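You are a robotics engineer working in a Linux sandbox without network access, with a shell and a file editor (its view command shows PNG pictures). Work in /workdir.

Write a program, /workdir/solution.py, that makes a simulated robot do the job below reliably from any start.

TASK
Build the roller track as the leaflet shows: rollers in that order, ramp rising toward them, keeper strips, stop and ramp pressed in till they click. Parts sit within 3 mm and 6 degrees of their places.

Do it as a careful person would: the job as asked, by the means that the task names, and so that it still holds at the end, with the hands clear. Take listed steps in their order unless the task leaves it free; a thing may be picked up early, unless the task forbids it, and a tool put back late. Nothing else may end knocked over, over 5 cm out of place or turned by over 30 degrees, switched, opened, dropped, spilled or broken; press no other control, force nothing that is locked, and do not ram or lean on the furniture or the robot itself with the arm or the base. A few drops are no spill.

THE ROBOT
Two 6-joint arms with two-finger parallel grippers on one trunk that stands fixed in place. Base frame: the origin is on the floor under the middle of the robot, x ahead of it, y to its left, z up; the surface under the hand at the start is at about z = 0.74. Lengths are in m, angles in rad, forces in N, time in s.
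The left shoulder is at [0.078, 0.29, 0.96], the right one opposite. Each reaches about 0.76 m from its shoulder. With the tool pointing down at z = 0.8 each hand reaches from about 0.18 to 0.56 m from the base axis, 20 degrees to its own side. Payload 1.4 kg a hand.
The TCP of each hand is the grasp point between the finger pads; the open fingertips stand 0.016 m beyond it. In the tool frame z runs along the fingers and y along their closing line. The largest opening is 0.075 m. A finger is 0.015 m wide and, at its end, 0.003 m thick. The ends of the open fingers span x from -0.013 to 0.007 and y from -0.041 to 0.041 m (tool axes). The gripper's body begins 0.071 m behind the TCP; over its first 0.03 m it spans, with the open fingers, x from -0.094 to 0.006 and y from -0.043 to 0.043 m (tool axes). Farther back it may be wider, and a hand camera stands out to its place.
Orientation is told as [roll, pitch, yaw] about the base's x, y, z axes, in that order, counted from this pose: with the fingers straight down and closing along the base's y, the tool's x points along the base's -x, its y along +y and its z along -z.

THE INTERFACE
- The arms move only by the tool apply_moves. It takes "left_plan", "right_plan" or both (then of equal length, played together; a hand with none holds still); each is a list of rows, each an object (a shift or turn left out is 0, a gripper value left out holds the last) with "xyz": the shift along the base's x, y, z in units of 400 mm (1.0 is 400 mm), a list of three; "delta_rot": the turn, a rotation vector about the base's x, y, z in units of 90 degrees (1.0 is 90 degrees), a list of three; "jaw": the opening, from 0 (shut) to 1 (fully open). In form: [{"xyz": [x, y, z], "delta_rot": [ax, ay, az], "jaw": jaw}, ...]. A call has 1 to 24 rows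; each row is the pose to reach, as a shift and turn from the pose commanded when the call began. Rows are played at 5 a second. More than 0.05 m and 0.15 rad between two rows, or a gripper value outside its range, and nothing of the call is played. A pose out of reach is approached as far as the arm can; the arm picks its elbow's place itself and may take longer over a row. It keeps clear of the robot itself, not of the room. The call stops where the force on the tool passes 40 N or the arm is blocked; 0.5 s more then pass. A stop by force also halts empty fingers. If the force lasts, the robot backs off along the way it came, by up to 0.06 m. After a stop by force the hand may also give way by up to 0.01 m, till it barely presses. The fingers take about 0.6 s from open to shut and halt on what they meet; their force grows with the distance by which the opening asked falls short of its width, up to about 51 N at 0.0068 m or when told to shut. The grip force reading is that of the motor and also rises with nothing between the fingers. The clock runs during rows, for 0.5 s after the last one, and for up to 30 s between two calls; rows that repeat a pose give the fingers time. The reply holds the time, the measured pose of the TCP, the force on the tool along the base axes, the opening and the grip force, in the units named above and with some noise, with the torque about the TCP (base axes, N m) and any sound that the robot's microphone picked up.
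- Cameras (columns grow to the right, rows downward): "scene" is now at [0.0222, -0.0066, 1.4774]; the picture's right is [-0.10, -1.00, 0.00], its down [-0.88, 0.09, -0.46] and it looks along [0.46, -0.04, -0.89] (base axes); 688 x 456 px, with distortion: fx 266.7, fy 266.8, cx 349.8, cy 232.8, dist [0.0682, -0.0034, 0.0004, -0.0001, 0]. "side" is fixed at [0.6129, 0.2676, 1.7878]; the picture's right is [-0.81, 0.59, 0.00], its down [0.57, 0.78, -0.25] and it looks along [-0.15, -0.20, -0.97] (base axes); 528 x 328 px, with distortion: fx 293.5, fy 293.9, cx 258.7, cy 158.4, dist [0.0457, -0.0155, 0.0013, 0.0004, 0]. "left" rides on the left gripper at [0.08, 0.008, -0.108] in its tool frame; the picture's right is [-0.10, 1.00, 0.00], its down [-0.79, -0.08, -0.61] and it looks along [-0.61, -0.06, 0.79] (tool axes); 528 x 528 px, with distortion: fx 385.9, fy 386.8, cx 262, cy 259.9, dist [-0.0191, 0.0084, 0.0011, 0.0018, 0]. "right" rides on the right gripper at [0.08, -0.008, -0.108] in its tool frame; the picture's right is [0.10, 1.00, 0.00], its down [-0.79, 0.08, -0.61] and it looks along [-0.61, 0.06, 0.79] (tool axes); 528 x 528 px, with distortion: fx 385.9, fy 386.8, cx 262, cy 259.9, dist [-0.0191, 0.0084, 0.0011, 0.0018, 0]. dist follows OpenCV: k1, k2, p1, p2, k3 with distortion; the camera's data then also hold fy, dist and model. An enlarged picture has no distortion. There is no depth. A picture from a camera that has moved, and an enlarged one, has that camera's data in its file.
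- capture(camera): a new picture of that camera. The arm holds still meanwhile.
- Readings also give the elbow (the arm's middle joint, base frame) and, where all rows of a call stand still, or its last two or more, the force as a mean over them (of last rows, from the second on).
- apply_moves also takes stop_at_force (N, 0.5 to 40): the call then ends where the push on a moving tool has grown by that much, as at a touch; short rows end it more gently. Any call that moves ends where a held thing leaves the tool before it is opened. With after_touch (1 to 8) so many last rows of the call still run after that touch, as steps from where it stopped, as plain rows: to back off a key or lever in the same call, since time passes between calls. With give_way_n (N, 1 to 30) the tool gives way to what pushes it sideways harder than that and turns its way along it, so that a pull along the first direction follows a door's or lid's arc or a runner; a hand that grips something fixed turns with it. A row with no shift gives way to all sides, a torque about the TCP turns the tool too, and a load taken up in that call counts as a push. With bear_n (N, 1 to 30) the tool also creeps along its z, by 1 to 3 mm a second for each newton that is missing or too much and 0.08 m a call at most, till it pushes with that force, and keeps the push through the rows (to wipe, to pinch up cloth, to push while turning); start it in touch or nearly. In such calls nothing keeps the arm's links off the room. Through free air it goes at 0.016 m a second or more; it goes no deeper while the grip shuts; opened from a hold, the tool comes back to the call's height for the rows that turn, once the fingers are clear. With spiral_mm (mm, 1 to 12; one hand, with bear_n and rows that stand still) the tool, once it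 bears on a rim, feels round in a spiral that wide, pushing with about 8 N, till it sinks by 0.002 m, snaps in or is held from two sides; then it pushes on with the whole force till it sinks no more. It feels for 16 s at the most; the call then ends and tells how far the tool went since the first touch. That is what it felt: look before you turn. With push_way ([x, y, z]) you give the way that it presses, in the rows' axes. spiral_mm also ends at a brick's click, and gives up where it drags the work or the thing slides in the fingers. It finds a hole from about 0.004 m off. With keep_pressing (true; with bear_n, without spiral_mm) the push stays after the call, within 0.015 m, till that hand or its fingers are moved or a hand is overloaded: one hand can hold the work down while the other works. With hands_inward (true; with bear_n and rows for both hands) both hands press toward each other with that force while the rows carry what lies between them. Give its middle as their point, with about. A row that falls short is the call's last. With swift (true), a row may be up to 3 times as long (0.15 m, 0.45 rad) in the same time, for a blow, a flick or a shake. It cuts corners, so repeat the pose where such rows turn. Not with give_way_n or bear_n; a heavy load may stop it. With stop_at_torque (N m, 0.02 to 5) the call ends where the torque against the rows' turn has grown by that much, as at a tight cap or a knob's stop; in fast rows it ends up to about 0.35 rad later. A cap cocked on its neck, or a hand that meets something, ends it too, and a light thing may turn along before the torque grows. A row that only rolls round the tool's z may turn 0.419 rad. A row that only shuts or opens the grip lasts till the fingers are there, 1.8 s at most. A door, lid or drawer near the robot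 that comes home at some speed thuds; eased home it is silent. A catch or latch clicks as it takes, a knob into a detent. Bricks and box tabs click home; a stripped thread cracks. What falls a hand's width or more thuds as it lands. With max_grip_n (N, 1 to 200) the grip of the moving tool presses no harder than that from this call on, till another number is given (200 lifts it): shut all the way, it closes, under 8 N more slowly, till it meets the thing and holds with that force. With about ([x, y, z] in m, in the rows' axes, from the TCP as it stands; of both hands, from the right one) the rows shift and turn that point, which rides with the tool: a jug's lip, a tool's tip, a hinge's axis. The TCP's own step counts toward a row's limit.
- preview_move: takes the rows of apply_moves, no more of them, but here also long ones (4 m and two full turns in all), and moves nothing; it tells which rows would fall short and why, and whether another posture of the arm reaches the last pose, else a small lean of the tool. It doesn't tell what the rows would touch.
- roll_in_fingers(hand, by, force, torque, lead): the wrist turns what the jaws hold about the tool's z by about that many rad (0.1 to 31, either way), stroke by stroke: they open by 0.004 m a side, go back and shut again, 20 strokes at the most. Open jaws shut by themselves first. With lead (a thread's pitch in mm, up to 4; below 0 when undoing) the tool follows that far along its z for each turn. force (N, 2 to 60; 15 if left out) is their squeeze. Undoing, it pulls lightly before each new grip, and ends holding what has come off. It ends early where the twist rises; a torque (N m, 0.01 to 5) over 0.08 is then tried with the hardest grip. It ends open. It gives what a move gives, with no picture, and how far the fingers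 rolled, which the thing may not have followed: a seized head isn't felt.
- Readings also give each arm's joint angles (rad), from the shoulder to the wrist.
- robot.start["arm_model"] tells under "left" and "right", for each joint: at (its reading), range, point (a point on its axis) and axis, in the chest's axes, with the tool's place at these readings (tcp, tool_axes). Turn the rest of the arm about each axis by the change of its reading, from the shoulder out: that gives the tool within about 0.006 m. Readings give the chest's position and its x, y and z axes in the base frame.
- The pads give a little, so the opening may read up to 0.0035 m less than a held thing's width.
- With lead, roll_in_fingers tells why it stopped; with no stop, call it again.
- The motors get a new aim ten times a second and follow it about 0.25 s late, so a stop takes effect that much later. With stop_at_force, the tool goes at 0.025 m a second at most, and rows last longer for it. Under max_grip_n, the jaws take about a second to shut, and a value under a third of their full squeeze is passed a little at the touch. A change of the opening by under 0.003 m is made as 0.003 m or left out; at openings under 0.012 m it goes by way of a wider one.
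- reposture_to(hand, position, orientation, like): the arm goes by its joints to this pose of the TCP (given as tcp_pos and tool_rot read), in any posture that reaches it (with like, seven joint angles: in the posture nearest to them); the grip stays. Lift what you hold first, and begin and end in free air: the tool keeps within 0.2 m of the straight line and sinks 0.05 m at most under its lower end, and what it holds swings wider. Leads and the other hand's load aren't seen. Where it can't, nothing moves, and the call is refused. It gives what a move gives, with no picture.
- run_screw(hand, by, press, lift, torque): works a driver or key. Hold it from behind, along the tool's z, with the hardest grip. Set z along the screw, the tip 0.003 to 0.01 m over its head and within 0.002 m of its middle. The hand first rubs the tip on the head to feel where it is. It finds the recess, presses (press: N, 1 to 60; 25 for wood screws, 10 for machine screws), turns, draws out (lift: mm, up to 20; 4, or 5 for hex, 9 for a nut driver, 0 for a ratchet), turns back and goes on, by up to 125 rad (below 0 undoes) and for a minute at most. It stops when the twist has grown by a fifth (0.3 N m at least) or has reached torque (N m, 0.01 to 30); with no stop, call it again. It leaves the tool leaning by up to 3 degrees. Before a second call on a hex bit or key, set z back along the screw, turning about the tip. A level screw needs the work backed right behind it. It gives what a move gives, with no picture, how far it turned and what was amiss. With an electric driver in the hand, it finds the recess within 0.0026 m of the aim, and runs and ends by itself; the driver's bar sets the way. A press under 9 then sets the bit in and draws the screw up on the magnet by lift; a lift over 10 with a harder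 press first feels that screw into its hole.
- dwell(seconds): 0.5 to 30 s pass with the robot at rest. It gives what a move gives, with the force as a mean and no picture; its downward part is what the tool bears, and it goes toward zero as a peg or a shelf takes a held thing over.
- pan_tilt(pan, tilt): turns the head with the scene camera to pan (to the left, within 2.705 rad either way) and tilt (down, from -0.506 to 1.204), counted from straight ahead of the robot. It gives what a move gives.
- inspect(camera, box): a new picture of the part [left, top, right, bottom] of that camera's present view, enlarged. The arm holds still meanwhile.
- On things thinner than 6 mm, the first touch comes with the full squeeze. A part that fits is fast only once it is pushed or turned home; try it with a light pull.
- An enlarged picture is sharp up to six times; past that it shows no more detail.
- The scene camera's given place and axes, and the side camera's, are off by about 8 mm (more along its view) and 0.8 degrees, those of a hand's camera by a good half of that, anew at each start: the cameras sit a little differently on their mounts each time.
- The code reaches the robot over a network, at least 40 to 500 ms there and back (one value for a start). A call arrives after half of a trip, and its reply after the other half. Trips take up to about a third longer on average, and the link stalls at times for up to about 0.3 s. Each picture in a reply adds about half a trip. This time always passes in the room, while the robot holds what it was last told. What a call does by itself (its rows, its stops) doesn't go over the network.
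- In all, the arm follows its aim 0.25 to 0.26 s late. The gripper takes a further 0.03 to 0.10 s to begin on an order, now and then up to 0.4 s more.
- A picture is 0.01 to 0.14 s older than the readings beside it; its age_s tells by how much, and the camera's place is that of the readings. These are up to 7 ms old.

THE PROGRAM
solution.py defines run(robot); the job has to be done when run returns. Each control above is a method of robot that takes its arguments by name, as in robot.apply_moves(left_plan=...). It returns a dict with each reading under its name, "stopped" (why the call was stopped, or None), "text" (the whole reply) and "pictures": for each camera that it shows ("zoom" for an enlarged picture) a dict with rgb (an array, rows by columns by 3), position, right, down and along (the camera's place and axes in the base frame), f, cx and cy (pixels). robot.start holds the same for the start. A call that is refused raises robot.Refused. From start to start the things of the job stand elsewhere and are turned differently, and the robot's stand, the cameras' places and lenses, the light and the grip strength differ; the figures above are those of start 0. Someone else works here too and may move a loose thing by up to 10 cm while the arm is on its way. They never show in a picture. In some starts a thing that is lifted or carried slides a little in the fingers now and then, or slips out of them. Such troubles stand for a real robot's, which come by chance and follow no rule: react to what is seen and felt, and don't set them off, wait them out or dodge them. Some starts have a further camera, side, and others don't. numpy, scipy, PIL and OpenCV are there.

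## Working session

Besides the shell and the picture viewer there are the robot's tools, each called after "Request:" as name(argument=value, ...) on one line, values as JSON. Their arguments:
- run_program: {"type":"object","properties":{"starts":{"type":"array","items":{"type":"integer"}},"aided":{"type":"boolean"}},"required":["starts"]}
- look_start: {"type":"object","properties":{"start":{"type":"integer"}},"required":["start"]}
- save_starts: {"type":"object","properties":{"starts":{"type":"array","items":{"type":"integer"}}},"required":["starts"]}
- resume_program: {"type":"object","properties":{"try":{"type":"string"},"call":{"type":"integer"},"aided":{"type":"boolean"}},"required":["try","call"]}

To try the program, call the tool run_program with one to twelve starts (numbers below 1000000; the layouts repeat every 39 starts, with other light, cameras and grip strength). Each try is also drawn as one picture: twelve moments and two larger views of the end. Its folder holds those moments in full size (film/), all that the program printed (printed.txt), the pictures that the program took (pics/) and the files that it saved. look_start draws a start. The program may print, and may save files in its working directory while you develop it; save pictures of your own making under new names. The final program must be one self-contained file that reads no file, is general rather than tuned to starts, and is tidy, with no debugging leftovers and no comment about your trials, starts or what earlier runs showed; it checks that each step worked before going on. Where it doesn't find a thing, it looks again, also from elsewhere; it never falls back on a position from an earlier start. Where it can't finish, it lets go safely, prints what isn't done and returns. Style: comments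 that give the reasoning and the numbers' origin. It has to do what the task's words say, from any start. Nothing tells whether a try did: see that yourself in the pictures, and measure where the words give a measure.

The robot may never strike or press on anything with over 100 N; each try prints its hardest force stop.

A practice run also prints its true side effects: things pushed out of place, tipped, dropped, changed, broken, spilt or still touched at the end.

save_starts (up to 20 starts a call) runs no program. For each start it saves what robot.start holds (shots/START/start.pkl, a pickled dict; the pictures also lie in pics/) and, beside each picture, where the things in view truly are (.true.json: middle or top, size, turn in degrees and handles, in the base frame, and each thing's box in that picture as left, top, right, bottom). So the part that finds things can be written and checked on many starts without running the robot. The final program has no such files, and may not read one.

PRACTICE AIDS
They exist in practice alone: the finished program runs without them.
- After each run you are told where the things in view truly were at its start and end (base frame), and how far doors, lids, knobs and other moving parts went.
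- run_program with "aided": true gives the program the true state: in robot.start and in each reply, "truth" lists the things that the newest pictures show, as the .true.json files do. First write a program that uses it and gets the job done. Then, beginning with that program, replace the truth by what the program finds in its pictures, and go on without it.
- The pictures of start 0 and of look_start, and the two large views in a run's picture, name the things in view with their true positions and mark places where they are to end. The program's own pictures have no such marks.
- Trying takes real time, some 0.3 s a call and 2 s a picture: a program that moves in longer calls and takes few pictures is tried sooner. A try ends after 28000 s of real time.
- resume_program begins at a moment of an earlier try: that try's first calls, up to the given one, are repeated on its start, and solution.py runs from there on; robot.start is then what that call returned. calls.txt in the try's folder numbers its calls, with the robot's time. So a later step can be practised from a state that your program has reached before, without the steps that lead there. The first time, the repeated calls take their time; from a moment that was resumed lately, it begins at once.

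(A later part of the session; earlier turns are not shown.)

```bash
cd /workdir; cat src/30_vision.py src/40_things.py
```

```text
# ---------------------------------------------------------------- pictures

BINS = 8  # edge directions told apart in the coarse search
MAT_RGB = np.array([0.6, 0.94, 1.0])  # the mat's colour in a light that makes the white rollers grey


class Picture:
    """One picture with its camera: projection, and maps of where edges lie."""

    def __init__(self, data):
        self.rgb = data["rgb"]
        self.size = np.array(self.rgb.shape[1::-1])
        self.f = np.array([data["f"], data.get("fy", data["f"])], float)
        self.c = np.array([data["cx"], data["cy"]], float)
        self.dist = None if data.get("dist") is None else np.array(data["dist"], float)
        axes = np.array([data["right"], data["down"], data["along"]]).T
        self.at = pose(Rotation.from_matrix(axes).as_matrix(), data["position"])  # as it is believed to be
        # The root evens out contrast, so that black parts keep their edges.
        self.tone = cv2.GaussianBlur(np.sqrt(self.rgb.astype(np.float32) + 8), (0, 0), 0.8)
        self._nearest = self._paints = self._detail = None

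    def project(self, P):
        xy = P[..., :2] / np.maximum(P[..., 2:], 1e-3)
        if self.dist is not None:
            k1, k2, p1, p2, _ = self.dist
            x, y = xy[..., 0], xy[..., 1]
            r = np.minimum(x * x + y * y, 4.0)
            d = 1 + r * (k1 + r * k2)
            xy = np.stack([x * d + 2 * p1 * x * y + p2 * (r + 2 * x * x),
                           y * d + p1 * (r + 2 * y * y) + 2 * p2 * x * y], -1)
        return xy * self.f + self.c

    def rays(self, u):
        xy = (np.asarray(u, float).reshape(-1, 2) - self.c) / self.f
        if self.dist is not None:
            xy = cv2.undistortPoints(xy[:, None], np.eye(3), self.dist)[:, 0]
        return np.c_[xy, np.ones(len(xy))]

    def inside(self, u, border=0):
        return np.all((u >= border) & (u <= self.size - 1 - border), axis=-1)

    def pixels(self, P):
        """Where points of the base frame show."""
        return self.project(apply(inv(self.at), P))

    def ground(self, u, z):
        """The points at height z that the pixels u show."""
        ray = self.rays(u) @ self.at[:3, :3].T
        return self.at[:3, 3] + ray * (z - self.at[2, 3]) / ray[:, 2:]

    def paint(self, name):
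        """Mask of one of the colours on the bench; the limits lie midway between their hues."""
        if self._paints is None:
            rgb = cv2.GaussianBlur(self.rgb, (0, 0), 1.0).astype(np.float32)
            h, s, v = cv2.split(cv2.cvtColor(rgb, cv2.COLOR_RGB2HSV))
            mat = (h > 130) & (h < 210) & (s > 0.17) & (s < 0.6) & (v > 40)
            # The mat is the same in every light, so it serves to take out colour cast and exposure.
            gain = MAT_RGB / (np.median(rgb[mat], axis=0) if mat.mean() > 0.01 else 100 * MAT_RGB)
            blown = rgb.min(2) > 225
            h, s, v = cv2.split(cv2.cvtColor(rgb * gain.astype(np.float32), cv2.COLOR_RGB2HSV))
            h = (h + 40) % 360 - 40
            green = (h > 155) & (h < 208) & (s > 0.25) & ~blown
            vivid = (s > 0.4) & (v > 0.35)
            self._paints = {
                "mat": green & (v > 0.42), "red": vivid & (h < 8), "orange": vivid & (h >= 8) & (h < 36),
                "yellow": vivid & (h >= 36) & (h < 80), "blue": vivid & (h > 208) & (h < 245),
                "white": ~green & (s < 0.33) & (v > 1.1), "shaded white": ~green & (s < 0.33) & (v > 0.72),
                "black": (v < 0.42) | (~green & ~vivid & (v <= 1.1))}
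        return self._paints[name]

    def slopes(self):
        return [cv2.Sobel(self.tone, cv2.CV_32F, *d, scale=1 / 8) for d in ((1, 0), (0, 1))]

    def detail(self, C):
        """How far the pixels of the points C (camera's frame) stand out of their surroundings; soft shading doesn't."""
        if self._detail is None:
            self._detail = cv2.dilate(np.linalg.norm(self.tone - cv2.GaussianBlur(self.tone, (0, 0), 2.0), axis=2), np.ones((3, 3)))
        u = np.round(self.project(C)).astype(int)
        return self._detail[u[:, 1], u[:, 0]]

    @cached_property
    def grain(self):
        """The slope that noise and the mat's mottle give; an edge must stand out of it."""
        gx, gy = self.slopes()
        return max(0.035, float(np.percentile(np.sqrt((gx * gx + gy * gy).sum(2))[::3, ::3], 40)))

    def nearest_edges(self):
        """For each direction and pixel, the nearest edge pixel of about that direction."""
        if self._nearest is None:
            gx, gy = self.slopes()
            xx, xy, yy = (gx * gx).sum(2), (gx * gy).sum(2), (gy * gy).sum(2)
            angle = 0.5 * np.arctan2(2 * xy, xx - yy)
            strength = np.sqrt(xx + yy)
            gain = 60 / self.grain
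            dx, dy = [np.clip(strength * gain * f(angle), -3e4, 3e4).astype(np.int16) for f in (np.cos, np.sin)]
            edge = cv2.Canny(dx, dy, 130, 240, L2gradient=True) > 0
            self._nearest = np.full((BINS,) + edge.shape + (2,), -999, np.int16)
            for b in range(BINS):
                mask = edge & (np.abs(np.sin(angle - b * np.pi / BINS)) < 0.36)
                if mask.any():
                    label = cv2.distanceTransformWithLabels((~mask).astype(np.uint8), cv2.DIST_L2, 3,
                                                            labelType=cv2.DIST_LABEL_PIXEL)[1]
                    self._nearest[b] = np.argwhere(mask)[:, ::-1].astype(np.int16)[label - 1]
        return self._nearest

    def edge_offsets(self, u, n, reach):
        """How far along the normals n the best edge lies from the pixels u (nan: none)."""
        s = np.arange(-reach - 1.5, reach + 1.51, 0.5)
        along = np.c_[n[:, 1], -n[:, 0]]
        profile = 0
        for k in (-1.5, 0, 1.5):
            m = (u[:, None] + n[:, None] * s[:, None] + along[:, None] * k).astype(np.float32)
            profile = profile + cv2.remap(self.tone, m[..., 0], m[..., 1], cv2.INTER_LINEAR,
                                          borderMode=cv2.BORDER_REPLICATE) / 3
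        g = np.linalg.norm(profile[:, 3:] - profile[:, :-3], axis=2) / 1.5
        s = (s[3:] + s[:-3]) / 2
        mid = g[:, 1:-1]
        peak = (mid >= g[:, 2:]) & (mid > g[:, :-2]) & (mid > 1.8 * self.grain)
        merit = peak * np.minimum(mid / self.grain, 10) * np.exp(-(s[1:-1] / (0.7 * reach)) ** 2)
        j = merit.argmax(1) + 1
        i = np.arange(len(j))
        bend = np.minimum(g[i, j - 1] - 2 * g[i, j] + g[i, j + 1], -1e-6)
        return np.where(merit.max(1) > 0, s[j] + 0.25 * (g[i, j - 1] - g[i, j + 1]) / bend, np.nan)


def outline(pic, shape, T, hiders=(), step=5.0):
    """Points on the edges that show of a shape at T: places, edge directions, weights, outward directions.

    T and the poses of the hiders (shape, pose, margin) are in the camera's frame.
    """
    eye = inv(T)[:3, 3]
    E = shape.edges
    a, d = E[:, :3], E[:, 3:6] - E[:, :3]
    sight = eye - a - d / 2
    span = np.linalg.norm(np.cross(d, unit(sight)), axis=1) / np.linalg.norm(sight, axis=1) * pic.f[0] / step
    count = np.clip(np.round(span), span > 0.4, 200).astype(int)
    i = np.repeat(np.arange(len(E)), count)
    t = (np.arange(len(i)) - np.repeat(np.cumsum(count) - count, count) + 0.75) / (count[i] + 0.5)
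    P, D, E = a[i] + d[i] * t[:, None], unit(d)[i], E[i]
    n1, n2, radius = E[:, 6:9], E[:, 9:12], E[:, 12:13]
    sight = unit(eye - P)
    front1, front2 = [np.einsum("ij,ij->i", n, sight) >= 0 for n in (n1, n2)]
    out = unit(np.cross(D, sight))
    out *= np.sign(np.einsum("ij,ij->i", out, n1 + n2))[:, None]
    rim = front1 != front2
    P = P + radius * np.where(rim[:, None], out, unit(n1 + n2))
    # A rounded edge is tested where the sharp corner of its solid is.
    probe = P + radius * unit(n1 + n2) * 0.75
    w = np.where(rim, E[:, 13], E[:, 14] * front1)
    C = apply(T, P)
    keep = (w > 0) & (C[:, 2] > 0.03) & pic.inside(pic.project(C), 3)
    keep[keep] = ~shape.hides(probe[keep], eye, -0.15 * MM)
    for other, at, margin in hiders:
        back = inv(at)
        keep[keep] = ~other.hides(apply(back, C[keep]), back[:3, 3], margin)
    return P[keep], D[keep], w[keep], (out * rim[:, None])[keep]


def linearise(pic, P, D, T):
    """Pixels, edge normals, and how a small motion in the shape's frame shifts the edges."""
    C = apply(T, P)
    u = pic.project(C)
    flow = np.stack([(pic.project(C + T[:3, k] * 1e-5) - u) / 1e-5 for k in range(3)], -1)
    t = unit(np.einsum("ijk,ik->ij", flow, D))
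    n = np.c_[-t[:, 1], t[:, 0]]
    push = np.einsum("ij,ijk->ik", n, flow)
    return u, n, np.c_[push, np.cross(P, push)]


class Fit:
    """T: pose in the camera's frame. info: what the picture tells of a motion in the shape's
    frame. share: the part of the outline that lies on edges. seen: the outline's length, px."""

    def __init__(self, T, info=None, share=0.0, seen=0.0, strain=0.0):
        self.T, self.share, self.seen, self.strain = T, share, seen, strain
        self.info = np.zeros((6, 6)) if info is None else info


def search(pic, shape, T, spread, hiders, keep):
    """Coarse search round T: the best few distinct values of xi, for poses T * motion(spread @ xi)."""
    P, D, w, _ = outline(pic, shape, T, hiders, 4.0)
    if len(P) < 12:
        return []
    rng = np.random.default_rng(0)
    pick = rng.permutation(len(P))[:350]
    P, D, w = P[pick], D[pick], w[pick]
    u, n, J = linearise(pic, P, D, T)
    J = J @ spread
    sway = float(np.sqrt(np.mean((J * J).sum(1))))
    if sway < 1.0:
        return [np.zeros(spread.shape[1])]
    bins = np.round(np.arctan2(n[:, 1], n[:, 0]) / np.pi * BINS).astype(int) % BINS
    nearest = pic.nearest_edges()
    P32, top = P.astype(np.float32), pic.size - 1

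    def misses(xi, m=len(P)):
        v = xi @ spread.T
        R = (T[:3, :3] @ Rotation.from_rotvec(v[:, 3:]).as_matrix()).astype(np.float32)
        u = pic.project(P32[:m] @ R.transpose(0, 2, 1) + apply(T, v[:, :3])[:, None].astype(np.float32))
        at = np.clip(u + 0.5, 0, top).astype(int)
        return nearest[bins[:m], at[..., 1], at[..., 0]] - u

    def merit(xi, width, m=len(P)):
        miss = (misses(xi, m) ** 2).sum(2)
        return np.exp(-miss / (2 * width ** 2)) @ w[:m] / w[:m].sum() - 0.002 * (xi * xi).sum(1)

    k = spread.shape[1]
    xi = rng.normal(size=(int(np.clip(12 * sway ** 2, 60, 4000)), k)) * 1.2
    xi[0] = 0
    width = float(np.clip(sway / 4, 1.5, 7))
    xi = xi[np.argsort(-merit(xi, width, min(len(P), 160)))[:int(np.clip(5 * sway, 12, 90))]]
    for width in np.geomspace(width, 1.0, 9):
        miss = misses(xi)
        weight = w / (1 + (miss * miss).sum(2) / width ** 2) ** 2 / (width ** 2 * len(P) / 60)
        JW = J.T * weight[:, None]
        pull = JW @ (miss * n).sum(2)[..., None] - xi[..., None]
        xi = xi + np.linalg.solve(JW @ J + np.eye(k), pull)[..., 0]
    best = []
    for x in xi[np.argsort(-merit(xi, 1.0))]:
        if all(np.sqrt(np.mean((J @ (x - y)) ** 2)) > 1.2 for y in best):
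            best.append(x)
        if len(best) == keep:
            break
    return best


def refine(pic, shape, T0, spread, xi, hiders, reaches=(3.0, 2.0, 1.5)):
    """Pull the outline onto the edges next to it, to a fraction of a pixel."""
    P, D, w, out = outline(pic, shape, T0 @ motion(spread @ xi), hiders, 4.0)
    if len(P) < 12:
        return Fit(T0)
    # Neighbouring points err alike, so a whole outline counts as 40 independent ones at most.
    trust = 1 / (0.3 ** 2 * max(1.0, w.sum() / 40))
    # Blur makes a thing look a little fatter or thinner; that must not be taken for distance.
    x = np.r_[xi, 0]
    for reach in reaches:
        u, n, J = linearise(pic, P, D, T0 @ motion(spread @ x[:-1]))
        A = np.c_[J @ spread, 0.3 * np.sign((J[:, :3] * out).sum(1))]
        miss = pic.edge_offsets(u, n, reach) - A[:, -1] * x[-1]
        found = np.isfinite(miss)
        miss, step = np.nan_to_num(miss), np.zeros(len(x))
        for _ in range(3):
            weight = found * w * trust / (1 + ((miss - A @ step) / (0.4 * reach)) ** 2)
            step = np.linalg.solve((A.T * weight) @ A + np.eye(len(x)), (A.T * weight) @ miss - x)
        x = x + step
    share = (found * w * np.exp(-0.5 * ((miss - A @ step) / 0.7) ** 2)).sum() / w.sum()
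    fat = (J.T * weight) @ A[:, -1]
    info = (J.T * weight) @ J - np.outer(fat, fat) / (1 + weight @ A[:, -1] ** 2)
    return Fit(T0 @ motion(spread @ x[:-1]), info, share, 4.0 * w.sum(), float(x @ x))


def fit_shape(pic, shape, T, spread, hiders=(), keep=3):
    """The pose near T that best explains the picture.

    spread (6 x k) holds the standard motions, in the shape's frame, by which T may be off.
    """
    fits = [refine(pic, shape, T, spread, xi, hiders) for xi in search(pic, shape, T, spread, hiders, keep)]
    return max(fits, key=lambda f: f.share - 0.002 * f.strain, default=Fit(T))


# ---------------------------------------------------------------- the things on the bench

def resting(shape, down):
    """Pose of a shape that lies on the plane z = 0 with its direction `down` downward, centred."""
    down = unit(down)
    axis = np.cross(down, -UP)
    R = rot(unit(axis) * np.arccos(-down[2])) if norm(axis) > 1e-6 else rot_x(np.pi * (down[2] > 0))
    P = shape.hull @ R.T
    return pose(R, -np.r_[(P.min(0) + P.max(0))[:2] / 2, P[:, 2].min()])


class Kind:
    """downs: the directions in the part's frame that can point down when it rests.
    twins: the turns that leave it looking the same."""

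    def __init__(self, name, shape, paints, downs=((0, 0, -1),), twins=(np.eye(4),)):
        self.name, self.shape, self.paints, self.twins = name, shape, paints, twins
        self.rests = [resting(shape, d) for d in downs]
        self.middle = (shape.hull.min(0) + shape.hull.max(0)) / 2
        self.skin = shape.skin(0.003)
        self.round = shape is ROLLER


# A fallen roller lies flat, or propped up on something, or askew on its axle's end (4 mm over 14 mm).
TUMBLES = [rot_z(yaw * DEG) @ rot_x(tilt * DEG) for tilt, step in ((0, 30), (28, 30), (52, 60), (74, 60))
           for yaw in range(0, 360 if tilt else 180, step)]
HALF_TURN = pose(rot_z(np.pi))
EITHER_WAY = (np.eye(4), HALF_TURN)
SPINS = [way @ pose(rot_y(a * DEG)) for way in EITHER_WAY for a in range(-40, 41, 10)]
ROLLERS = {paints[0]: Kind(paints[0] + " roller", ROLLER, paints, twins=SPINS)
           for paints in (["blue"], ["red"], ["white", "shaded white"])}
# A lying strip rests on its head's side and its web's edge: 4 mm over 30 mm.
KEEPER = Kind("keeper strip", STRIP, ["orange"], [(0, 0, -1), (0, -30, -4), (0, 0, 1)], EITHER_WAY)
CARTON_STOP = Kind("stop", STOP, ["yellow", "black"], [(0, 0, -1), (1, 0, 0.03), (0, 1, -0.1), (0, 0, 1)], EITHER_WAY)
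ENTRY_RAMP = Kind("ramp", RAMP, ["black"], [(0, 0, -1), (-1, 0, 0), (1, 0, 0), (0, 1, 0), (0, -1, 0), (11.3, 0, 29.2)])
TRACK = Kind("channel", CHANNEL, ["white"])
ROLLER_RACK = Kind("rack", RACK, ["black"])
STRIP_HOLDER = Kind("holder", HOLDER, ["black"])


class Thing:
    """A thing and its pose in the base frame. seat: its place in the channel's frame, once there.
    fast: it has been pressed home."""

    def __init__(self, kind, T, score=0.0):
        self.kind, self.shape, self.T, self.score = kind, kind.shape, T, score
        self.seat, self.fast = None, False
        self.trail = []  # the poses that it was dragged from

    @property
    def middle(self):
        return apply(self.T, self.kind.middle)

    def lies_at(self, T):
        """Whether it has that pose, as far as one picture can tell."""
        if self.kind.round:
            return norm(self.middle - T[:3, 3]) < 0.004 and norm(np.cross(self.T[:3, 1], T[:3, 1])) < 6 * DEG
        return (norm(self.middle - apply(T, self.kind.middle)) < 0.006
                and min(apart(self.T, T @ twin)[1] for twin in self.kind.twins) < 8 * DEG)


def notch(colour, k):
    return ROLLERS[colour], shift(NOTCHES[k] * MM, 0, 25 * MM)


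# The leaflet's steps: the kinds of parts with their seats. The notches count from the stop's end.
STEPS = [[notch("blue", 7), notch("red", 1), notch("red", 4)],
         [notch("white", k) for k in (0, 2, 3, 5, 6)],
         [(KEEPER, shift(x * MM, y * MM, 3 * MM)) for x in (-103, 103) for y in (-28, 28)],
         [(CARTON_STOP, shift(-225 * MM, 0, 3 * MM))],
         [(ENTRY_RAMP, shift(222 * MM, 0, 3 * MM))]]
PLACES = sum(STEPS, [])


def hiders_in(pic, things, margin=0.5 * MM):
    back = inv(pic.at)
    return [(t.shape, back @ t.T, margin) for t in things]


def unhidden(pic, C, hiders):
    """Those of the points C (camera's frame) that show in the picture."""
    C = C[(C[:, 2] > 0.03) & pic.inside(pic.project(C), 1)]
    for other, at, margin in hiders:
        back = inv(at)
        C = C[~other.hides(apply(back, C), back[:3, 3], margin + 0.5 * MM)]
    return C


def painted(pic, kind, T, hiders):
    """The share of what shows of a part at T (camera's frame) that has its colour, and how much shows."""
    P = kind.skin[::3]
    P = P[~kind.shape.hides(P, inv(T)[:3, 3], -0.3 * MM)]
    C = unhidden(pic, apply(T, P), hiders)
    if len(C) < 8:
        return 0.0, 0.0
    u = pic.project(C)
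    u = np.round(u + unit(pic.project(apply(T, kind.middle)) - u) * 1.5).astype(int).clip(0, pic.size - 1)
    hit = np.any([pic.paint(p)[u[:, 1], u[:, 0]] for p in kind.paints], axis=0)
    return float(hit.mean()), len(C) / len(P)


DRUM = np.array([rot_y(a * DEG) @ [0.018, y * MM, 0] for a in range(0, 360, 8) for y in range(-14, 15, 2)])


def sleek(pic, kind, T, hiders):
    """From 0 to 1, how well a white roller stands out. The white channel has lines and streaks enough for a
    roller's outline almost anywhere; but there the outline is faint in places, or other edges cross the drum."""
    if kind is not ROLLERS["white"]:
        return 1.0
    P = DRUM[(unit(DRUM * [1, 0, 1]) * unit(inv(T)[:3, 3] - DRUM)).sum(1) > 0.6]
    drum = unhidden(pic, apply(T, P), [(shape, at, margin + 2.5 * MM) for shape, at, margin in hiders])
    rim = apply(T, outline(pic, ROLLER, T, hiders)[0])
    crossed = pic.detail(drum) > 0.9
    faint = pic.detail(rim) < 0.3
    return float(np.exp(-2.5 * (crossed.sum() + 1) / (len(drum) + 10) - 1.5 * faint.sum() / (len(rim) + 1)))


def play(kind, T, shift_sd, turn_sd, axes=np.eye(3), pivot=None):
    """Spread for a part at T that may be off along and about `axes`, turning about its middle or the pivot."""
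    frame = pose(T[:3, :3].T @ axes, kind.middle if pivot is None else apply(inv(T), pivot))
    spread = adjoint(frame) * np.r_[np.broadcast_to(shift_sd, 3), np.broadcast_to(turn_sd, 3)]
    if kind.round:
        spread[4] = 0  # a roller's spin doesn't show
    return spread


def silhouette(pic, shape, T, canvas, value=1):
    """Paint a shape at T (base frame) into a canvas of the picture's size."""
    for V in shape.corners:
        u = np.round(pic.pixels(apply(T, V)) * 8).astype(np.int32)
        cv2.fillConvexPoly(canvas, cv2.convexHull(u), value, shift=3)
    return canvas


def cradles(things):
    """The poses in which racks and channel can hold a roller."""
    seats = {ROLLER_RACK: RACK_SEATS, TRACK: [(x, 0, 25) for x in NOTCHES]}
    return [t.T @ shift(*np.multiply(p, MM)) for t in things for p in seats.get(t.kind, ())]


def upright(T):
    """A roller's pose with the spin that brings its z axis highest; its grasps count from there."""
    return T @ pose(rot_y(np.arctan2(T[2, 0], T[2, 2])))


def overlap(P, things):
    """How deep each set of points P (..., n, 3) reaches into the things."""
    depth = np.zeros(P.shape[:-2])
    for t in things:
        Q = apply(inv(t.T), P)
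        near = np.all((Q > t.shape.hull.min(0)) & (Q < t.shape.hull.max(0)), axis=-1)
        gaps = np.zeros(near.shape)
        gaps[near] = t.shape.gap(Q[near])
        depth = np.maximum(depth, -gaps.min(-1))
    return depth


def grounded(kind, T, eye, others):
    """One picture tells little of distance: slides the part along the line of sight to the lowest place where
    it lies on the mat or on the other things. Gives that pose, and by how much it is still against nature."""
    middle = apply(T, kind.middle)
    ray = (eye - middle) / (eye - middle)[2]
    if kind.round:
        for seat in cradles(others):
            if norm(middle + ray * (seat[2, 3] - middle[2]) - seat[:3, 3]) < 0.006 and abs(T[:3, 1] @ seat[:3, 1]) > 0.98:
                return seat, 0.0
    if kind is KEEPER and T[2, 2] > 0.97:
        for slot in [t.T @ pose(rot_z(np.pi / 2), (x * MM, 0, 4 * MM))
                     for t in others if t.kind is STRIP_HOLDER for x in HOLDER_SLOTS]:
            along, across, _ = apply(inv(slot), T[:3, 3] + ray * (slot[2, 3] - T[2, 3]))
            if abs(across) < 0.004 and abs(along) < 0.035 and abs(T[:3, 0] @ slot[:3, 1]) < 0.05:
                return slot @ shift(along, 0, 0), 0.0
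    P = apply(T, kind.skin)
    lifts = TABLE - P[:, 2].min() + np.arange(0, 0.05, 0.001)
    depth = overlap(P[::2] + lifts[:, None, None] * ray, others)
    # An overlap of 1 mm is within the error of the poses. A strip can't hang in the air at both ends for long.
    k = np.argmin(lifts + 15 * np.maximum(depth - MM, 0) + 2 * depth)
    return moved(T, ray * lifts[k]), 4 * max(depth[k] - 0.002, 0) + 0.5 * (lifts[k] - lifts[0])
```

```bash
cd /workdir; cat src/45_survey.py src/50_terrain.py
```

```text
# ---------------------------------------------------------------- the view from above

VIEW_X, VIEW_Y = (0.10, 0.92), (-0.78, 0.78)  # the bench, as far as it matters to the arms
COARSE = 4  # mm to a pixel in the first search for things


def top_view(pictures):
    """Joins pictures from one place into one that looks straight down, 1 mm to a pixel."""
    eye = pictures[0].at[:3, 3]
    axes = np.array([[0.0, -1, 0], [-1, 0, 0], [0, 0, -1]])
    f, cx, cy = (eye[2] - TABLE) / MM, (VIEW_Y[1] - eye[1]) / MM, (VIEW_X[1] - eye[0]) / MM
    size = (round(np.ptp(VIEW_Y) / MM), round(np.ptp(VIEW_X) / MM))
    total, weights = 0, 1e-9
    for pic in pictures:
        K = np.array([[pic.f[0], 0, pic.c[0]], [0, pic.f[1], pic.c[1]], [0, 0, 1]])
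        H = K @ pic.at[:3, :3].T @ axes @ np.linalg.inv([[f, 0, cx], [0, f, cy], [0, 0, 1]])
        x, y = [np.minimum(np.arange(n), np.arange(n)[::-1]).clip(0, 25) / 25 for n in pic.size]
        rgb, weight = pic.rgb, np.outer(y, x).astype(np.float32)
        if pic.dist is not None:  # the whole view only fills in where no enlarged one lies
            rgb, weight = cv2.undistort(rgb, K, pic.dist), weight * 1e-3
        rgb, weight = [cv2.warpPerspective(a, H, size, flags=cv2.WARP_INVERSE_MAP | how)
                       for a, how in ((rgb, cv2.INTER_CUBIC), (weight, cv2.INTER_LINEAR))]
        total, weights = total + rgb * weight[..., None], weights + weight[..., None]
    return Picture({"rgb": (total / weights + 0.5).astype(np.uint8), "f": f, "cx": cx, "cy": cy, "position": eye,
                    "right": axes[0], "down": axes[1], "along": axes[2]})


def disc(width):
    return cv2.getStructuringElement(cv2.MORPH_ELLIPSE, (width, width))


def bench_area(view):
    """Mask of the open mat, and the outline of what stands at its far side (the two cards)."""
    mat = cv2.morphologyEx(view.paint("mat").astype(np.uint8), cv2.MORPH_OPEN, disc(9))
    outer = max(cv2.findContours(mat, cv2.RETR_EXTERNAL, cv2.CHAIN_APPROX_SIMPLE)[0], key=cv2.contourArea)
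    area = cv2.fillConvexPoly(np.zeros_like(mat), cv2.convexHull(outer), 1)
    paper = cv2.morphologyEx(view.paint("white").astype(np.uint8), cv2.MORPH_OPEN, disc(7))
    cards = []
    for c in cv2.findContours(paper, cv2.RETR_EXTERNAL, cv2.CHAIN_APPROX_SIMPLE)[0]:
        x, y, w, h = cv2.boundingRect(c)
        if y < 10 and w > 100:  # they reach out of the view at the top
            cards.append(cv2.convexHull(c)[:, 0])
            cv2.fillConvexPoly(area, cards[-1], 0)
    return cv2.erode(area, disc(7)), cards


def best_boxes(weight, length, width, count, step):
    """Middles (pixels) and headings of the boxes of that size (mm) with the highest mean weight."""
    small = cv2.resize(weight.astype(np.float32), None, fx=1 / COARSE, fy=1 / COARSE, interpolation=cv2.INTER_AREA)
    r = int(np.hypot(length, width) / 2 / COARSE) + 1
    down, right = np.mgrid[-r:r + 1, -r:r + 1] * COARSE
    yaws = np.arange(0, np.pi, step)
    scores = []
    for a in yaws:
        along, across = down * np.cos(a) + right * np.sin(a), right * np.cos(a) - down * np.sin(a)
        kernel = np.prod([np.clip((n / 2 - np.abs(d)) / COARSE + 0.5, 0, 1)
                          for n, d in ((length, along), (width, across))], axis=0)
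        scores.append(cv2.filter2D(small, -1, (kernel / kernel.sum()).astype(np.float32), borderType=cv2.BORDER_CONSTANT))
    best, which = np.max(scores, axis=0), np.argmax(scores, axis=0)
    found = []
    for _ in range(count):
        row, col = np.unravel_index(best.argmax(), best.shape)
        if best[row, col] > 0.15:
            found.append(((np.array([col, row]) + 0.5) * COARSE - 0.5, yaws[which[row, col]], best[row, col]))
        cv2.circle(best, (int(col), int(row)), int(0.8 * min(length, 60) / COARSE), 0, -1)
    return found


def cover(view, things, grow):
    mask = np.zeros(view.rgb.shape[:2], np.uint8)
    for t in things:
        silhouette(view, t.shape, t.T, mask)
    return cv2.dilate(mask, disc(2 * grow + 1)) > 0


def at_first(kind):
    """A fixture's shape before the work begins."""
    return FULL_RACK if kind is ROLLER_RACK else kind.shape


def find_fixture(view, kind, weight):
    """A big flat thing (channel, rack or holder) where the weight is highest, with its fit."""
    length, width, height = np.ptp(kind.shape.hull, axis=0)
    fits = []
    for u, yaw, _ in best_boxes(weight, length / MM, width / MM, 2, 2.5 * DEG if kind is TRACK else 5 * DEG):
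        p = view.ground(u, TABLE + height / 3)[0]
        for a in (yaw, yaw + np.pi)[:2 if kind is TRACK else 1]:
            T = pose(rot_z(a), [p[0], p[1], TABLE])
            spread = np.diag([0.008, 0.006, 0, 0, 0, 0.03])
            # The camera's place is off by some 10 mm along its view, and by 0.8 degrees.
            spread[:3, 2] = T[:3, :3].T @ unit(p - view.at[:3, 3]) * 0.012
            spread[3, 3] = spread[4, 4] = 0.8 * DEG
            fit = fit_shape(view, at_first(kind), inv(view.at) @ T, spread)
            merit = fit.share
            if kind is TRACK:  # the yellow label lies at the stop's end
                label = np.round(view.project(apply(fit.T, box(-195, -85, 2, 13, 3, 3) * MM))).astype(np.int32)
                patch = cv2.fillConvexPoly(np.zeros(weight.shape, np.uint8), cv2.convexHull(label), 1) > 0
                merit += 0.3 * view.paint("yellow")[patch].sum() / max(patch.sum(), 1)
            fits.append((merit, fit))
    fit = max(fits, key=lambda f: f[0], default=(0, None))[1]
    return fit if fit and fit.share > 0.3 else None


def level_camera(view, fits):
    """The camera's height and lean that put all these fitted things flat on the mat."""
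    at = view.at
    for _ in range(2):
        H, g = np.diag(np.array([0.012, 0.8 * DEG, 0.8 * DEG]) ** -2), np.zeros(3)
        about = shift(*at[:3, 3])
        for fit in fits:
            T = at @ fit.T
            flat = pose(rot_z(heading(T[:3, 0])), [T[0, 3], T[1, 3], TABLE])
            # Floor of the error: a model that is 0.3 % too big looks 2 mm too near.
            doubt = np.linalg.inv(fit.info + np.eye(6))[2:5, 2:5] + np.diag([0.001, 0.1 * DEG, 0.1 * DEG]) ** 2
            J = adjoint(inv(flat) @ about)[2:5, 2:5]
            H += J.T @ np.linalg.solve(doubt, J)
            g -= J.T @ np.linalg.solve(doubt, log_pose(inv(flat) @ T)[2:5])
        at = about @ motion(np.r_[0, 0, np.linalg.solve(H, g), 0]) @ inv(about) @ at
    return at


def find_fixtures(view, area):
    """Channel, racks and holders; sets the view's camera right on the way."""
    def share(*names):
        return np.any([view.paint(n) for n in names], axis=0) & (area > 0)

    mat, orange = view.paint("mat"), share("orange")
    weights = {TRACK: share("white") + 0.6 * share("yellow") + 0.3 * share("black") - 0.5 * mat,
               ROLLER_RACK: share("black", "red", "blue") + 0.8 * share("white") + 0.3 * orange - 1.0 * mat,
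               STRIP_HOLDER: share("black") + 0.5 * orange - 1.0 * mat}
    found = []
    for kind in (TRACK, ROLLER_RACK, ROLLER_RACK, STRIP_HOLDER, STRIP_HOLDER):
        taken = cover(view, [Thing(k, view.at @ f.T) for k, f in found], 5)
        fit = find_fixture(view, kind, np.where(taken, -1, weights[kind]))
        if fit:
            found.append((kind, fit))
    view.at = level_camera(view, [fit for _, fit in found])
    things = []
    for kind, fit in found:
        T = view.at @ fit.T
        p = view.ground(view.project(fit.T[:3, 3]), TABLE)[0]
        T = inv(view.at) @ pose(rot_z(heading(T[:3, 0])), p)
        fit = fit_shape(view, at_first(kind), T, np.diag([0.0015, 0.0015, 0, 0, 0, 0.005]))
        things.append(Thing(kind, view.at @ fit.T, fit.share))
    return things


def find_channel_again(view, area, shape, was, fixed):
    """The pose of the channel, whose shape includes its parts: where it was, else anywhere. Or None."""
    weight = ((area > 0) & ~cover(view, fixed, 2)) * (1.0 - 1.5 * view.paint("mat"))
    guesses = [was]
    for u, yaw, _ in best_boxes(weight, 480, 68, 3, 2.5 * DEG):
        # Both ends look alike once the label is covered; a push doesn't turn it half round.
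        yaw += np.pi * (np.cos(yaw - heading(was[:3, 0])) < 0)
        guesses.append(pose(rot_z(yaw), view.ground(u, TABLE + 0.012)[0] - 0.012 * UP))
    fits = [fit_shape(view, shape, inv(view.at) @ T, np.diag([0.008, 0.006, 0, 0, 0, 0.03])) for T in guesses]
    fit = max(fits, key=lambda f: f.share)
    note(" channel again", np.round([f.share for f in fits], 2), mmdeg(inv(was) @ view.at @ fit.T))
    return view.at @ fit.T if fit.share > 0.35 else None


def judge(pic, kind, fit, hiders, mask=None):
    """How well a fit explains the picture, from 0 to 1: by its edges, by its colour, and by
    how little of the mask (the colour that is still unexplained) lies right round it."""
    colour = painted(pic, kind, fit.T, hiders)[0]
    if kind.round:  # of two outlines that fit, the longer one explains more
        return fit.share ** 1.5 * colour ** 0.5 * sleek(pic, kind, fit.T, hiders) * min(fit.seen / 160, 1.2) ** 0.3
    score = fit.share * colour ** 2 - 0.002 * fit.strain
    if mask is not None:
        u = pic.project(apply(fit.T, kind.shape.hull))
        ring = np.zeros(mask.shape, np.uint8)
        for width, value in ((9, 1), (4, 0)):
            cv2.polylines(ring, [cv2.convexHull(np.round(u).astype(np.int32))], True, value, width)
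        inside = silhouette(pic, kind.shape, pic.at @ fit.T, np.zeros_like(ring))
        score *= 1 - mask[ring > inside].mean() if (ring > inside).any() else 0
    return score


def stances(view, kind, u, yaw, mask, keep):
    """The ways to lie, round the pixel u, whose silhouettes best match the mask."""
    r = int(np.ptp(kind.shape.hull, axis=0).max() / MM * 0.75) + 12
    origin = np.round(u).astype(int) - r
    patch = cv2.getRectSubPix(mask.astype(np.float32), (2 * r + 1, 2 * r + 1), tuple((origin + r).astype(float)))
    patch = cv2.resize(patch, None, fx=0.5, fy=0.5, interpolation=cv2.INTER_AREA)
    yaws = yaw + np.array([0, np.pi]) if kind is KEEPER else np.arange(0, 360, 10) * DEG
    ranked = []
    for rest in kind.rests:
        high = apply(rest, kind.middle)[2]
        for a in yaws:
            T = pose(rot_z(a), view.ground(u, TABLE + high)[0] - high * UP) @ rest
            outline_px = (view.pixels(apply(T, kind.shape.hull)) - origin) / 2 - 5
            shape = np.zeros(np.array(patch.shape) - 10, np.uint8)
            cv2.fillConvexPoly(shape, cv2.convexHull(np.round(outline_px * 8).astype(np.int32)), 1, shift=3)
            rim = cv2.dilate(shape, disc(5)) - shape
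            match = cv2.matchTemplate(patch, (shape - 0.5 * rim).astype(np.float32), cv2.TM_CCORR)
            _, top, _, (col, row) = cv2.minMaxLoc(match)
            # Pixels of the colour that are explained count for, those claimed without it against.
            ranked.append((2 * top - shape.sum(), moved(T, np.array([5 - row, 5 - col, 0]) * 2 * MM)))
    ranked.sort(key=lambda s: -s[0])
    best = []
    for _, T in ranked:
        if len(best) < keep and all(apart(T, other)[1] > 25 * DEG for other in best):
            best.append(T)
    return best


def find_cradled(view, kind, known):
    """The best match for a roller in the free seats of racks and channel, or None."""
    found = []
    hiders = hiders_in(view, known, -1 * MM)
    for seat in cradles(known):
        T = inv(view.at) @ seat
        free = all(norm(t.middle - seat[:3, 3]) > 0.02 for t in known if t.kind.round)
        if free and painted(view, kind, T, hiders)[0] > 0.6:
            fit = fit_shape(view, kind.shape, T, play(kind, seat, [0.0015, 0.0015, 0], 0.01), hiders)
            found.append(Thing(kind, seat, judge(view, kind, fit, hiders)))
    return max((t for t in found if t.score > 0.35), key=lambda t: t.score, default=None)


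def find_fallen(view, kind, mask, known):
    """The best match for a roller that lies anyhow, or None. In the channel only its edges betray a white one."""
    places = [(view.ground(u, TABLE + 0.025)[0], (5, 5, 0), rot_z(0)) for u, _, _ in best_boxes(mask, 38, 38, 2, 30 * DEG)]
    for channel in [t for t in known if t.kind is TRACK and "white" in kind.paints]:
        places += [(apply(channel.T, [x, 0, 0.028]), (13, 4, 0), channel.T[:3, :3]) for x in np.arange(-0.2, 0.21, 0.04)]
    best = Thing(kind, None, 0.3)
    for middle, leeway, axes in places:
        near = [t for t in known if t.shape.gap(apply(inv(t.T), middle[None]))[0] < 0.06]
        if best.score > 0.75 or any(t.kind.round and norm(t.middle - middle) < 0.015 for t in near):
            continue
        hiders = hiders_in(view, near, -1 * MM)
        fits = [fit_shape(view, kind.shape, inv(view.at) @ T, play(kind, T, np.multiply(leeway, MM), 8 * DEG, axes), hiders, 2)
                for T in [pose(axes @ R, middle) for R in TUMBLES]]
        for fit in sorted(fits, key=lambda fit: -judge(view, kind, fit, hiders))[:4]:
            T = grounded(kind, upright(view.at @ fit.T), view.at[:3, 3], near)[0]
            fit = fit_shape(view, kind.shape, inv(view.at) @ T, play(kind, T, [0.001, 0.001, 0], 2 * DEG), hiders, 2)
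            score = judge(view, kind, fit, hiders) - 2 * (T[2, 3] - TABLE - 0.025)  # most fall all the way
            if score > best.score and all(norm(t.middle - T[:3, 3]) > 0.03 for t in near if t.kind.round):
                best = Thing(kind, T, score)
    return None if best.T is None else best


def find_part(view, kind, mask, known):
    """The best match for a part among the pixels of the mask, or None."""
    length, width = {KEEPER: (200, 30), CARTON_STOP: (55, 45)}.get(kind, (38, 38))
    eye, best = view.at[:3, 3], Thing(kind, None, 0.2)
    for k, (u, yaw, weight) in enumerate(best_boxes(mask, length, width, 3, 3 * DEG if kind is KEEPER else 30 * DEG)):
        if k and (best.score > 0.5 or weight < 0.4):
            break
        near = [t for t in known if t.shape.gap(apply(inv(t.T), view.ground(u, TABLE + 0.02)))[0] < length * MM]
        hiders, ways = hiders_in(view, near, -1 * MM), stances(view, kind, u, yaw, mask, 8)
        # Next to other things it may lie on them, tipped; and a fallen strip may be propped up at one end.
        tips = [(0.1, 0)] + [(1.0, 0)] * bool(near)
        if kind is KEEPER and overlap(apply(ways[0], kind.skin[::2]), [t for t in near if t.kind is not STRIP_HOLDER]) > 0:
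            tips += [(1.3, pitch) for pitch in (-17, -12, -7, 7, 12, 17)]
        for way, (loose, pitch) in product(ways, tips):
            axes, middle = rot_z(heading(way[:3, 0])), apply(way, kind.middle)
            T = pose(rot(axes[:, 1] * pitch * DEG), middle) @ shift(*-middle) @ way
            T = grounded(kind, T, eye, near)[0] if pitch else T
            turns = np.array([6, 1.5, 0] if kind is KEEPER else [7, 7, 0]) * loose + [0, 0, 3]
            spread = play(kind, T, [0.004, 0.004, 0], turns * DEG, axes)
            fit = fit_shape(view, kind.shape, inv(view.at) @ T, spread, hiders, keep=2)
            lain, flaw = grounded(kind, view.at @ fit.T, eye, near)
            fit = fit_shape(view, kind.shape, inv(view.at) @ lain, spread * [0.4, 0.4, 0, 0.2, 0.2, 0.2], hiders, 2)
            # In doubt, the plain way to lie is the likelier one.
            score = judge(view, kind, fit, hiders, mask) - 0.03 * loose - 0.1 * (lain[2, 2] < -0.5) - 5 * flaw
            if score > best.score:
                best = Thing(kind, view.at @ fit.T, score)
    return None if best.T is None else best


def find_as_before(view, part, known, mask=None):
    """How well a part matches the picture where it is thought to be."""
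    hiders = hiders_in(view, [t for t in known if t is not part], -1 * MM)
    spread = play(part.kind, part.T, [0.0015, 0.0015, 0], 0.7 * DEG)
    return judge(view, part.kind, fit_shape(view, part.shape, inv(view.at) @ part.T, spread, hiders), hiders, mask)


def unexplained(view, area, kind, things, anywhere):
    """Mask of the kind's colour, without what the known things account for. The channel has a yellow
    label, and shadows and grooves are dark; so stop and ramp are looked for on other things only at need."""
    alike = [t for t in things if kind.paints[0] in t.kind.paints]
    if not anywhere and kind in (CARTON_STOP, ENTRY_RAMP):
        alike = [t for t in things if kind is ENTRY_RAMP or t.kind is TRACK]
    mask = view.paint(kind.paints[0]) & ~cover(view, alike, 1)
    mask = (mask & ((area if kind is not KEEPER else cv2.dilate(area, np.ones((21, 1)), iterations=3)) > 0)).astype(np.uint8)
    if anywhere:
        mask = cv2.morphologyEx(mask, cv2.MORPH_OPEN, disc(7 if kind is CARTON_STOP else 13))
    if kind is CARTON_STOP:  # its pad belongs to it; the folding rule is yellow too, but far longer
        mask = cv2.morphologyEx(mask, cv2.MORPH_CLOSE, disc(23))
        for blob in cv2.findContours(mask, cv2.RETR_EXTERNAL, cv2.CHAIN_APPROX_SIMPLE)[0]:
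            if max(cv2.minAreaRect(blob)[1]) > 125 and not anywhere:
                cv2.drawContours(mask, [blob], 0, 0, cv2.FILLED)
    return mask > 0


def find_parts(view, area, kinds, known, before=()):
    """Looks for one part of each of the kinds listed, outside of the known things. A part of `before`
    that still lies as it did keeps its pose, which may stem from a closer look."""
    found = []
    for kind in kinds:
        things = known + found
        mask = unexplained(view, area, kind, things, False)
        part = find_cradled(view, kind, things) if kind.round else find_part(view, kind, mask, things)
        if kind.round and (part is None or part.score < 0.62):
            other = find_fallen(view, kind, mask, things)
            part = other if other and other.score > (part.score + 0.05 if part else 0) else part
        if kind in (CARTON_STOP, ENTRY_RAMP) and (part is None or part.score < 0.4):
            upon = cover(view, [t for t in things if t.kind is TRACK], 50).astype(np.uint8)
            other = find_part(view, kind, unexplained(view, area & upon, kind, things, True), things)
            part = other if other and other.score > (part.score if part else 0.25) else part
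        for old in before:
            if old.kind is kind and old not in found and (part is None or norm(old.middle - part.middle) < 0.04):
                old.score = find_as_before(view, old, things, mask)
                if old.score > (part.score - 0.06 if part else 0.35):
                    part = old
            if old.kind is kind and part and norm(old.middle - part.middle) < 0.1:
                part.trail = old.trail or part.trail
        if part:
            found.append(part)
    return found


# ---------------------------------------------------------------- room to move

GRID = (round(np.ptp(VIEW_X) / MM), round(np.ptp(VIEW_Y) / MM))  # rows and columns, 1 mm each
MARGINS = np.array([0, 1, 2, 3, 5, 8]) * MM
TALL = 0.3  # the cards' and the folding rule's height


def cell(P):
    """Row and column of the height maps for points of the base frame."""
    return tuple(np.clip(((limits[1] - P[..., k]) / MM + 0.5).astype(np.int32), 0, GRID[k] - 1)
                 for k, limits in enumerate((VIEW_X, VIEW_Y)))


def raise_to(heights, shape, T):
    """Raises a height map to the top of a shape."""
    for V, E in zip(shape.corners, shape.planes):
        V, N = apply(T, V), E[:, :3] @ T[:3, :3].T
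        d = E[:, 3] - N @ T[:3, 3]
        rows, cols = cell(V)
        r0, c0 = rows.min(), cols.min()
        patch = heights[r0:rows.max() + 1, c0:cols.max() + 1]
        corners = np.c_[cols - c0, rows - r0].astype(np.int32)
        r, c = np.nonzero(cv2.fillConvexPoly(np.zeros(patch.shape, np.uint8), cv2.convexHull(corners), 1))
        xy = np.c_[VIEW_X[1] - (r + r0) * MM, VIEW_Y[1] - (c + c0) * MM]
        roof = N[:, 2] > 0.2
        top = np.min(-(xy @ N[roof, :2].T + d[roof]) / N[roof, 2], axis=1, initial=V[:, 2].max())
        patch[r, c] = np.maximum(patch[r, c], top)
    return heights


def on_grid(view, image):
    """An image that goes with a view from above, laid on the grid of the height maps."""
    u = np.array([[0, 0], [800, 0], [0, 800], [800, 800]], np.float32)
    cells = (np.array([VIEW_Y[1], VIEW_X[1]]) - view.ground(u, TABLE)[:, 1::-1]) / MM
    warp = cv2.getPerspectiveTransform(u, cells.astype(np.float32))
    return cv2.warpPerspective(image.astype(np.float32), warp, GRID[::-1], flags=cv2.INTER_NEAREST)


def tall_things(view, area, cards, things):
    """Height map of the cards, which lean back, and of whatever else stands on the far half of the mat."""
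    paper = np.zeros_like(area)
    for card in cards:
        cv2.fillConvexPoly(paper, card, 1)
    other = cv2.morphologyEx((area & ~view.paint("mat") & ~cover(view, things, 8)).astype(np.uint8),
                             cv2.MORPH_OPEN, disc(7))
    other[round((VIEW_X[1] - 0.45) / MM):] = 0
    heights = np.maximum(other * TALL, np.minimum(4 * MM * cv2.distanceTransform(paper, cv2.DIST_L2, 3), TALL))
    heights = on_grid(view, heights)
    return np.where(heights > 0, heights + TABLE, 0).astype(np.float32)


class Terrain:
    """Heights of what is on the mat, grown by each of the MARGINS. A hand that is clear of a
    height map is clear of it on the whole way straight down, too."""

    def __init__(self, tall, things):
        heights = tall.copy()
        for t in things:
            raise_to(heights, t.shape, t.T)
        self.maps = np.empty(GRID + MARGINS.shape, np.float32)
        for k, margin in enumerate(MARGINS.tolist()):
            self.maps[..., k] = cv2.dilate(heights, disc(2 * round(margin / MM) + 1)) + 0.6 * margin

    def room(self, P):
        """How many of the MARGINS each point keeps."""
        return (P[..., 2:] > self.maps[cell(P)]).sum(-1)

    def shortfall(self, P):
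        """How far points must rise to be clear of the mat and of things, by the widest margin."""
        return float(np.max(np.maximum(self.maps[cell(P) + (-1,)], TABLE) - P[..., 2]))


def split_gripper():
    """The +y finger, from its pad's plane, and the hand without its fingers."""
    shut = make_gripper(0.0)
    rest, finger = Shape(), Shape()
    for V in shut.corners:
        (finger if V[:, 1].min() >= 0 else rest if V[:, 1].max() > 0 else Shape()).solid(V / MM)
    return finger.done(), rest.done()


ONE_FINGER, PALM = split_gripper()
FINE, ROUGH, BODY_POINTS = ONE_FINGER.skin(0.002), ONE_FINGER.skin(0.006), PALM.skin(0.012)
FINGER_POINTS = np.vstack([FINE[FINE[:, 2] > 0.004], ROUGH[ROUGH[:, 2] <= 0.004]])  # dense near the tip


def finger_points(gap):
    one = FINGER_POINTS + np.multiply.outer(np.asarray(gap) / 2, [0, 1, 0])[..., None, :]
    return np.concatenate([one, one * [1, -1, 1]], -2)


def hand_points(gap):
    return np.vstack([finger_points(gap), BODY_POINTS])
```

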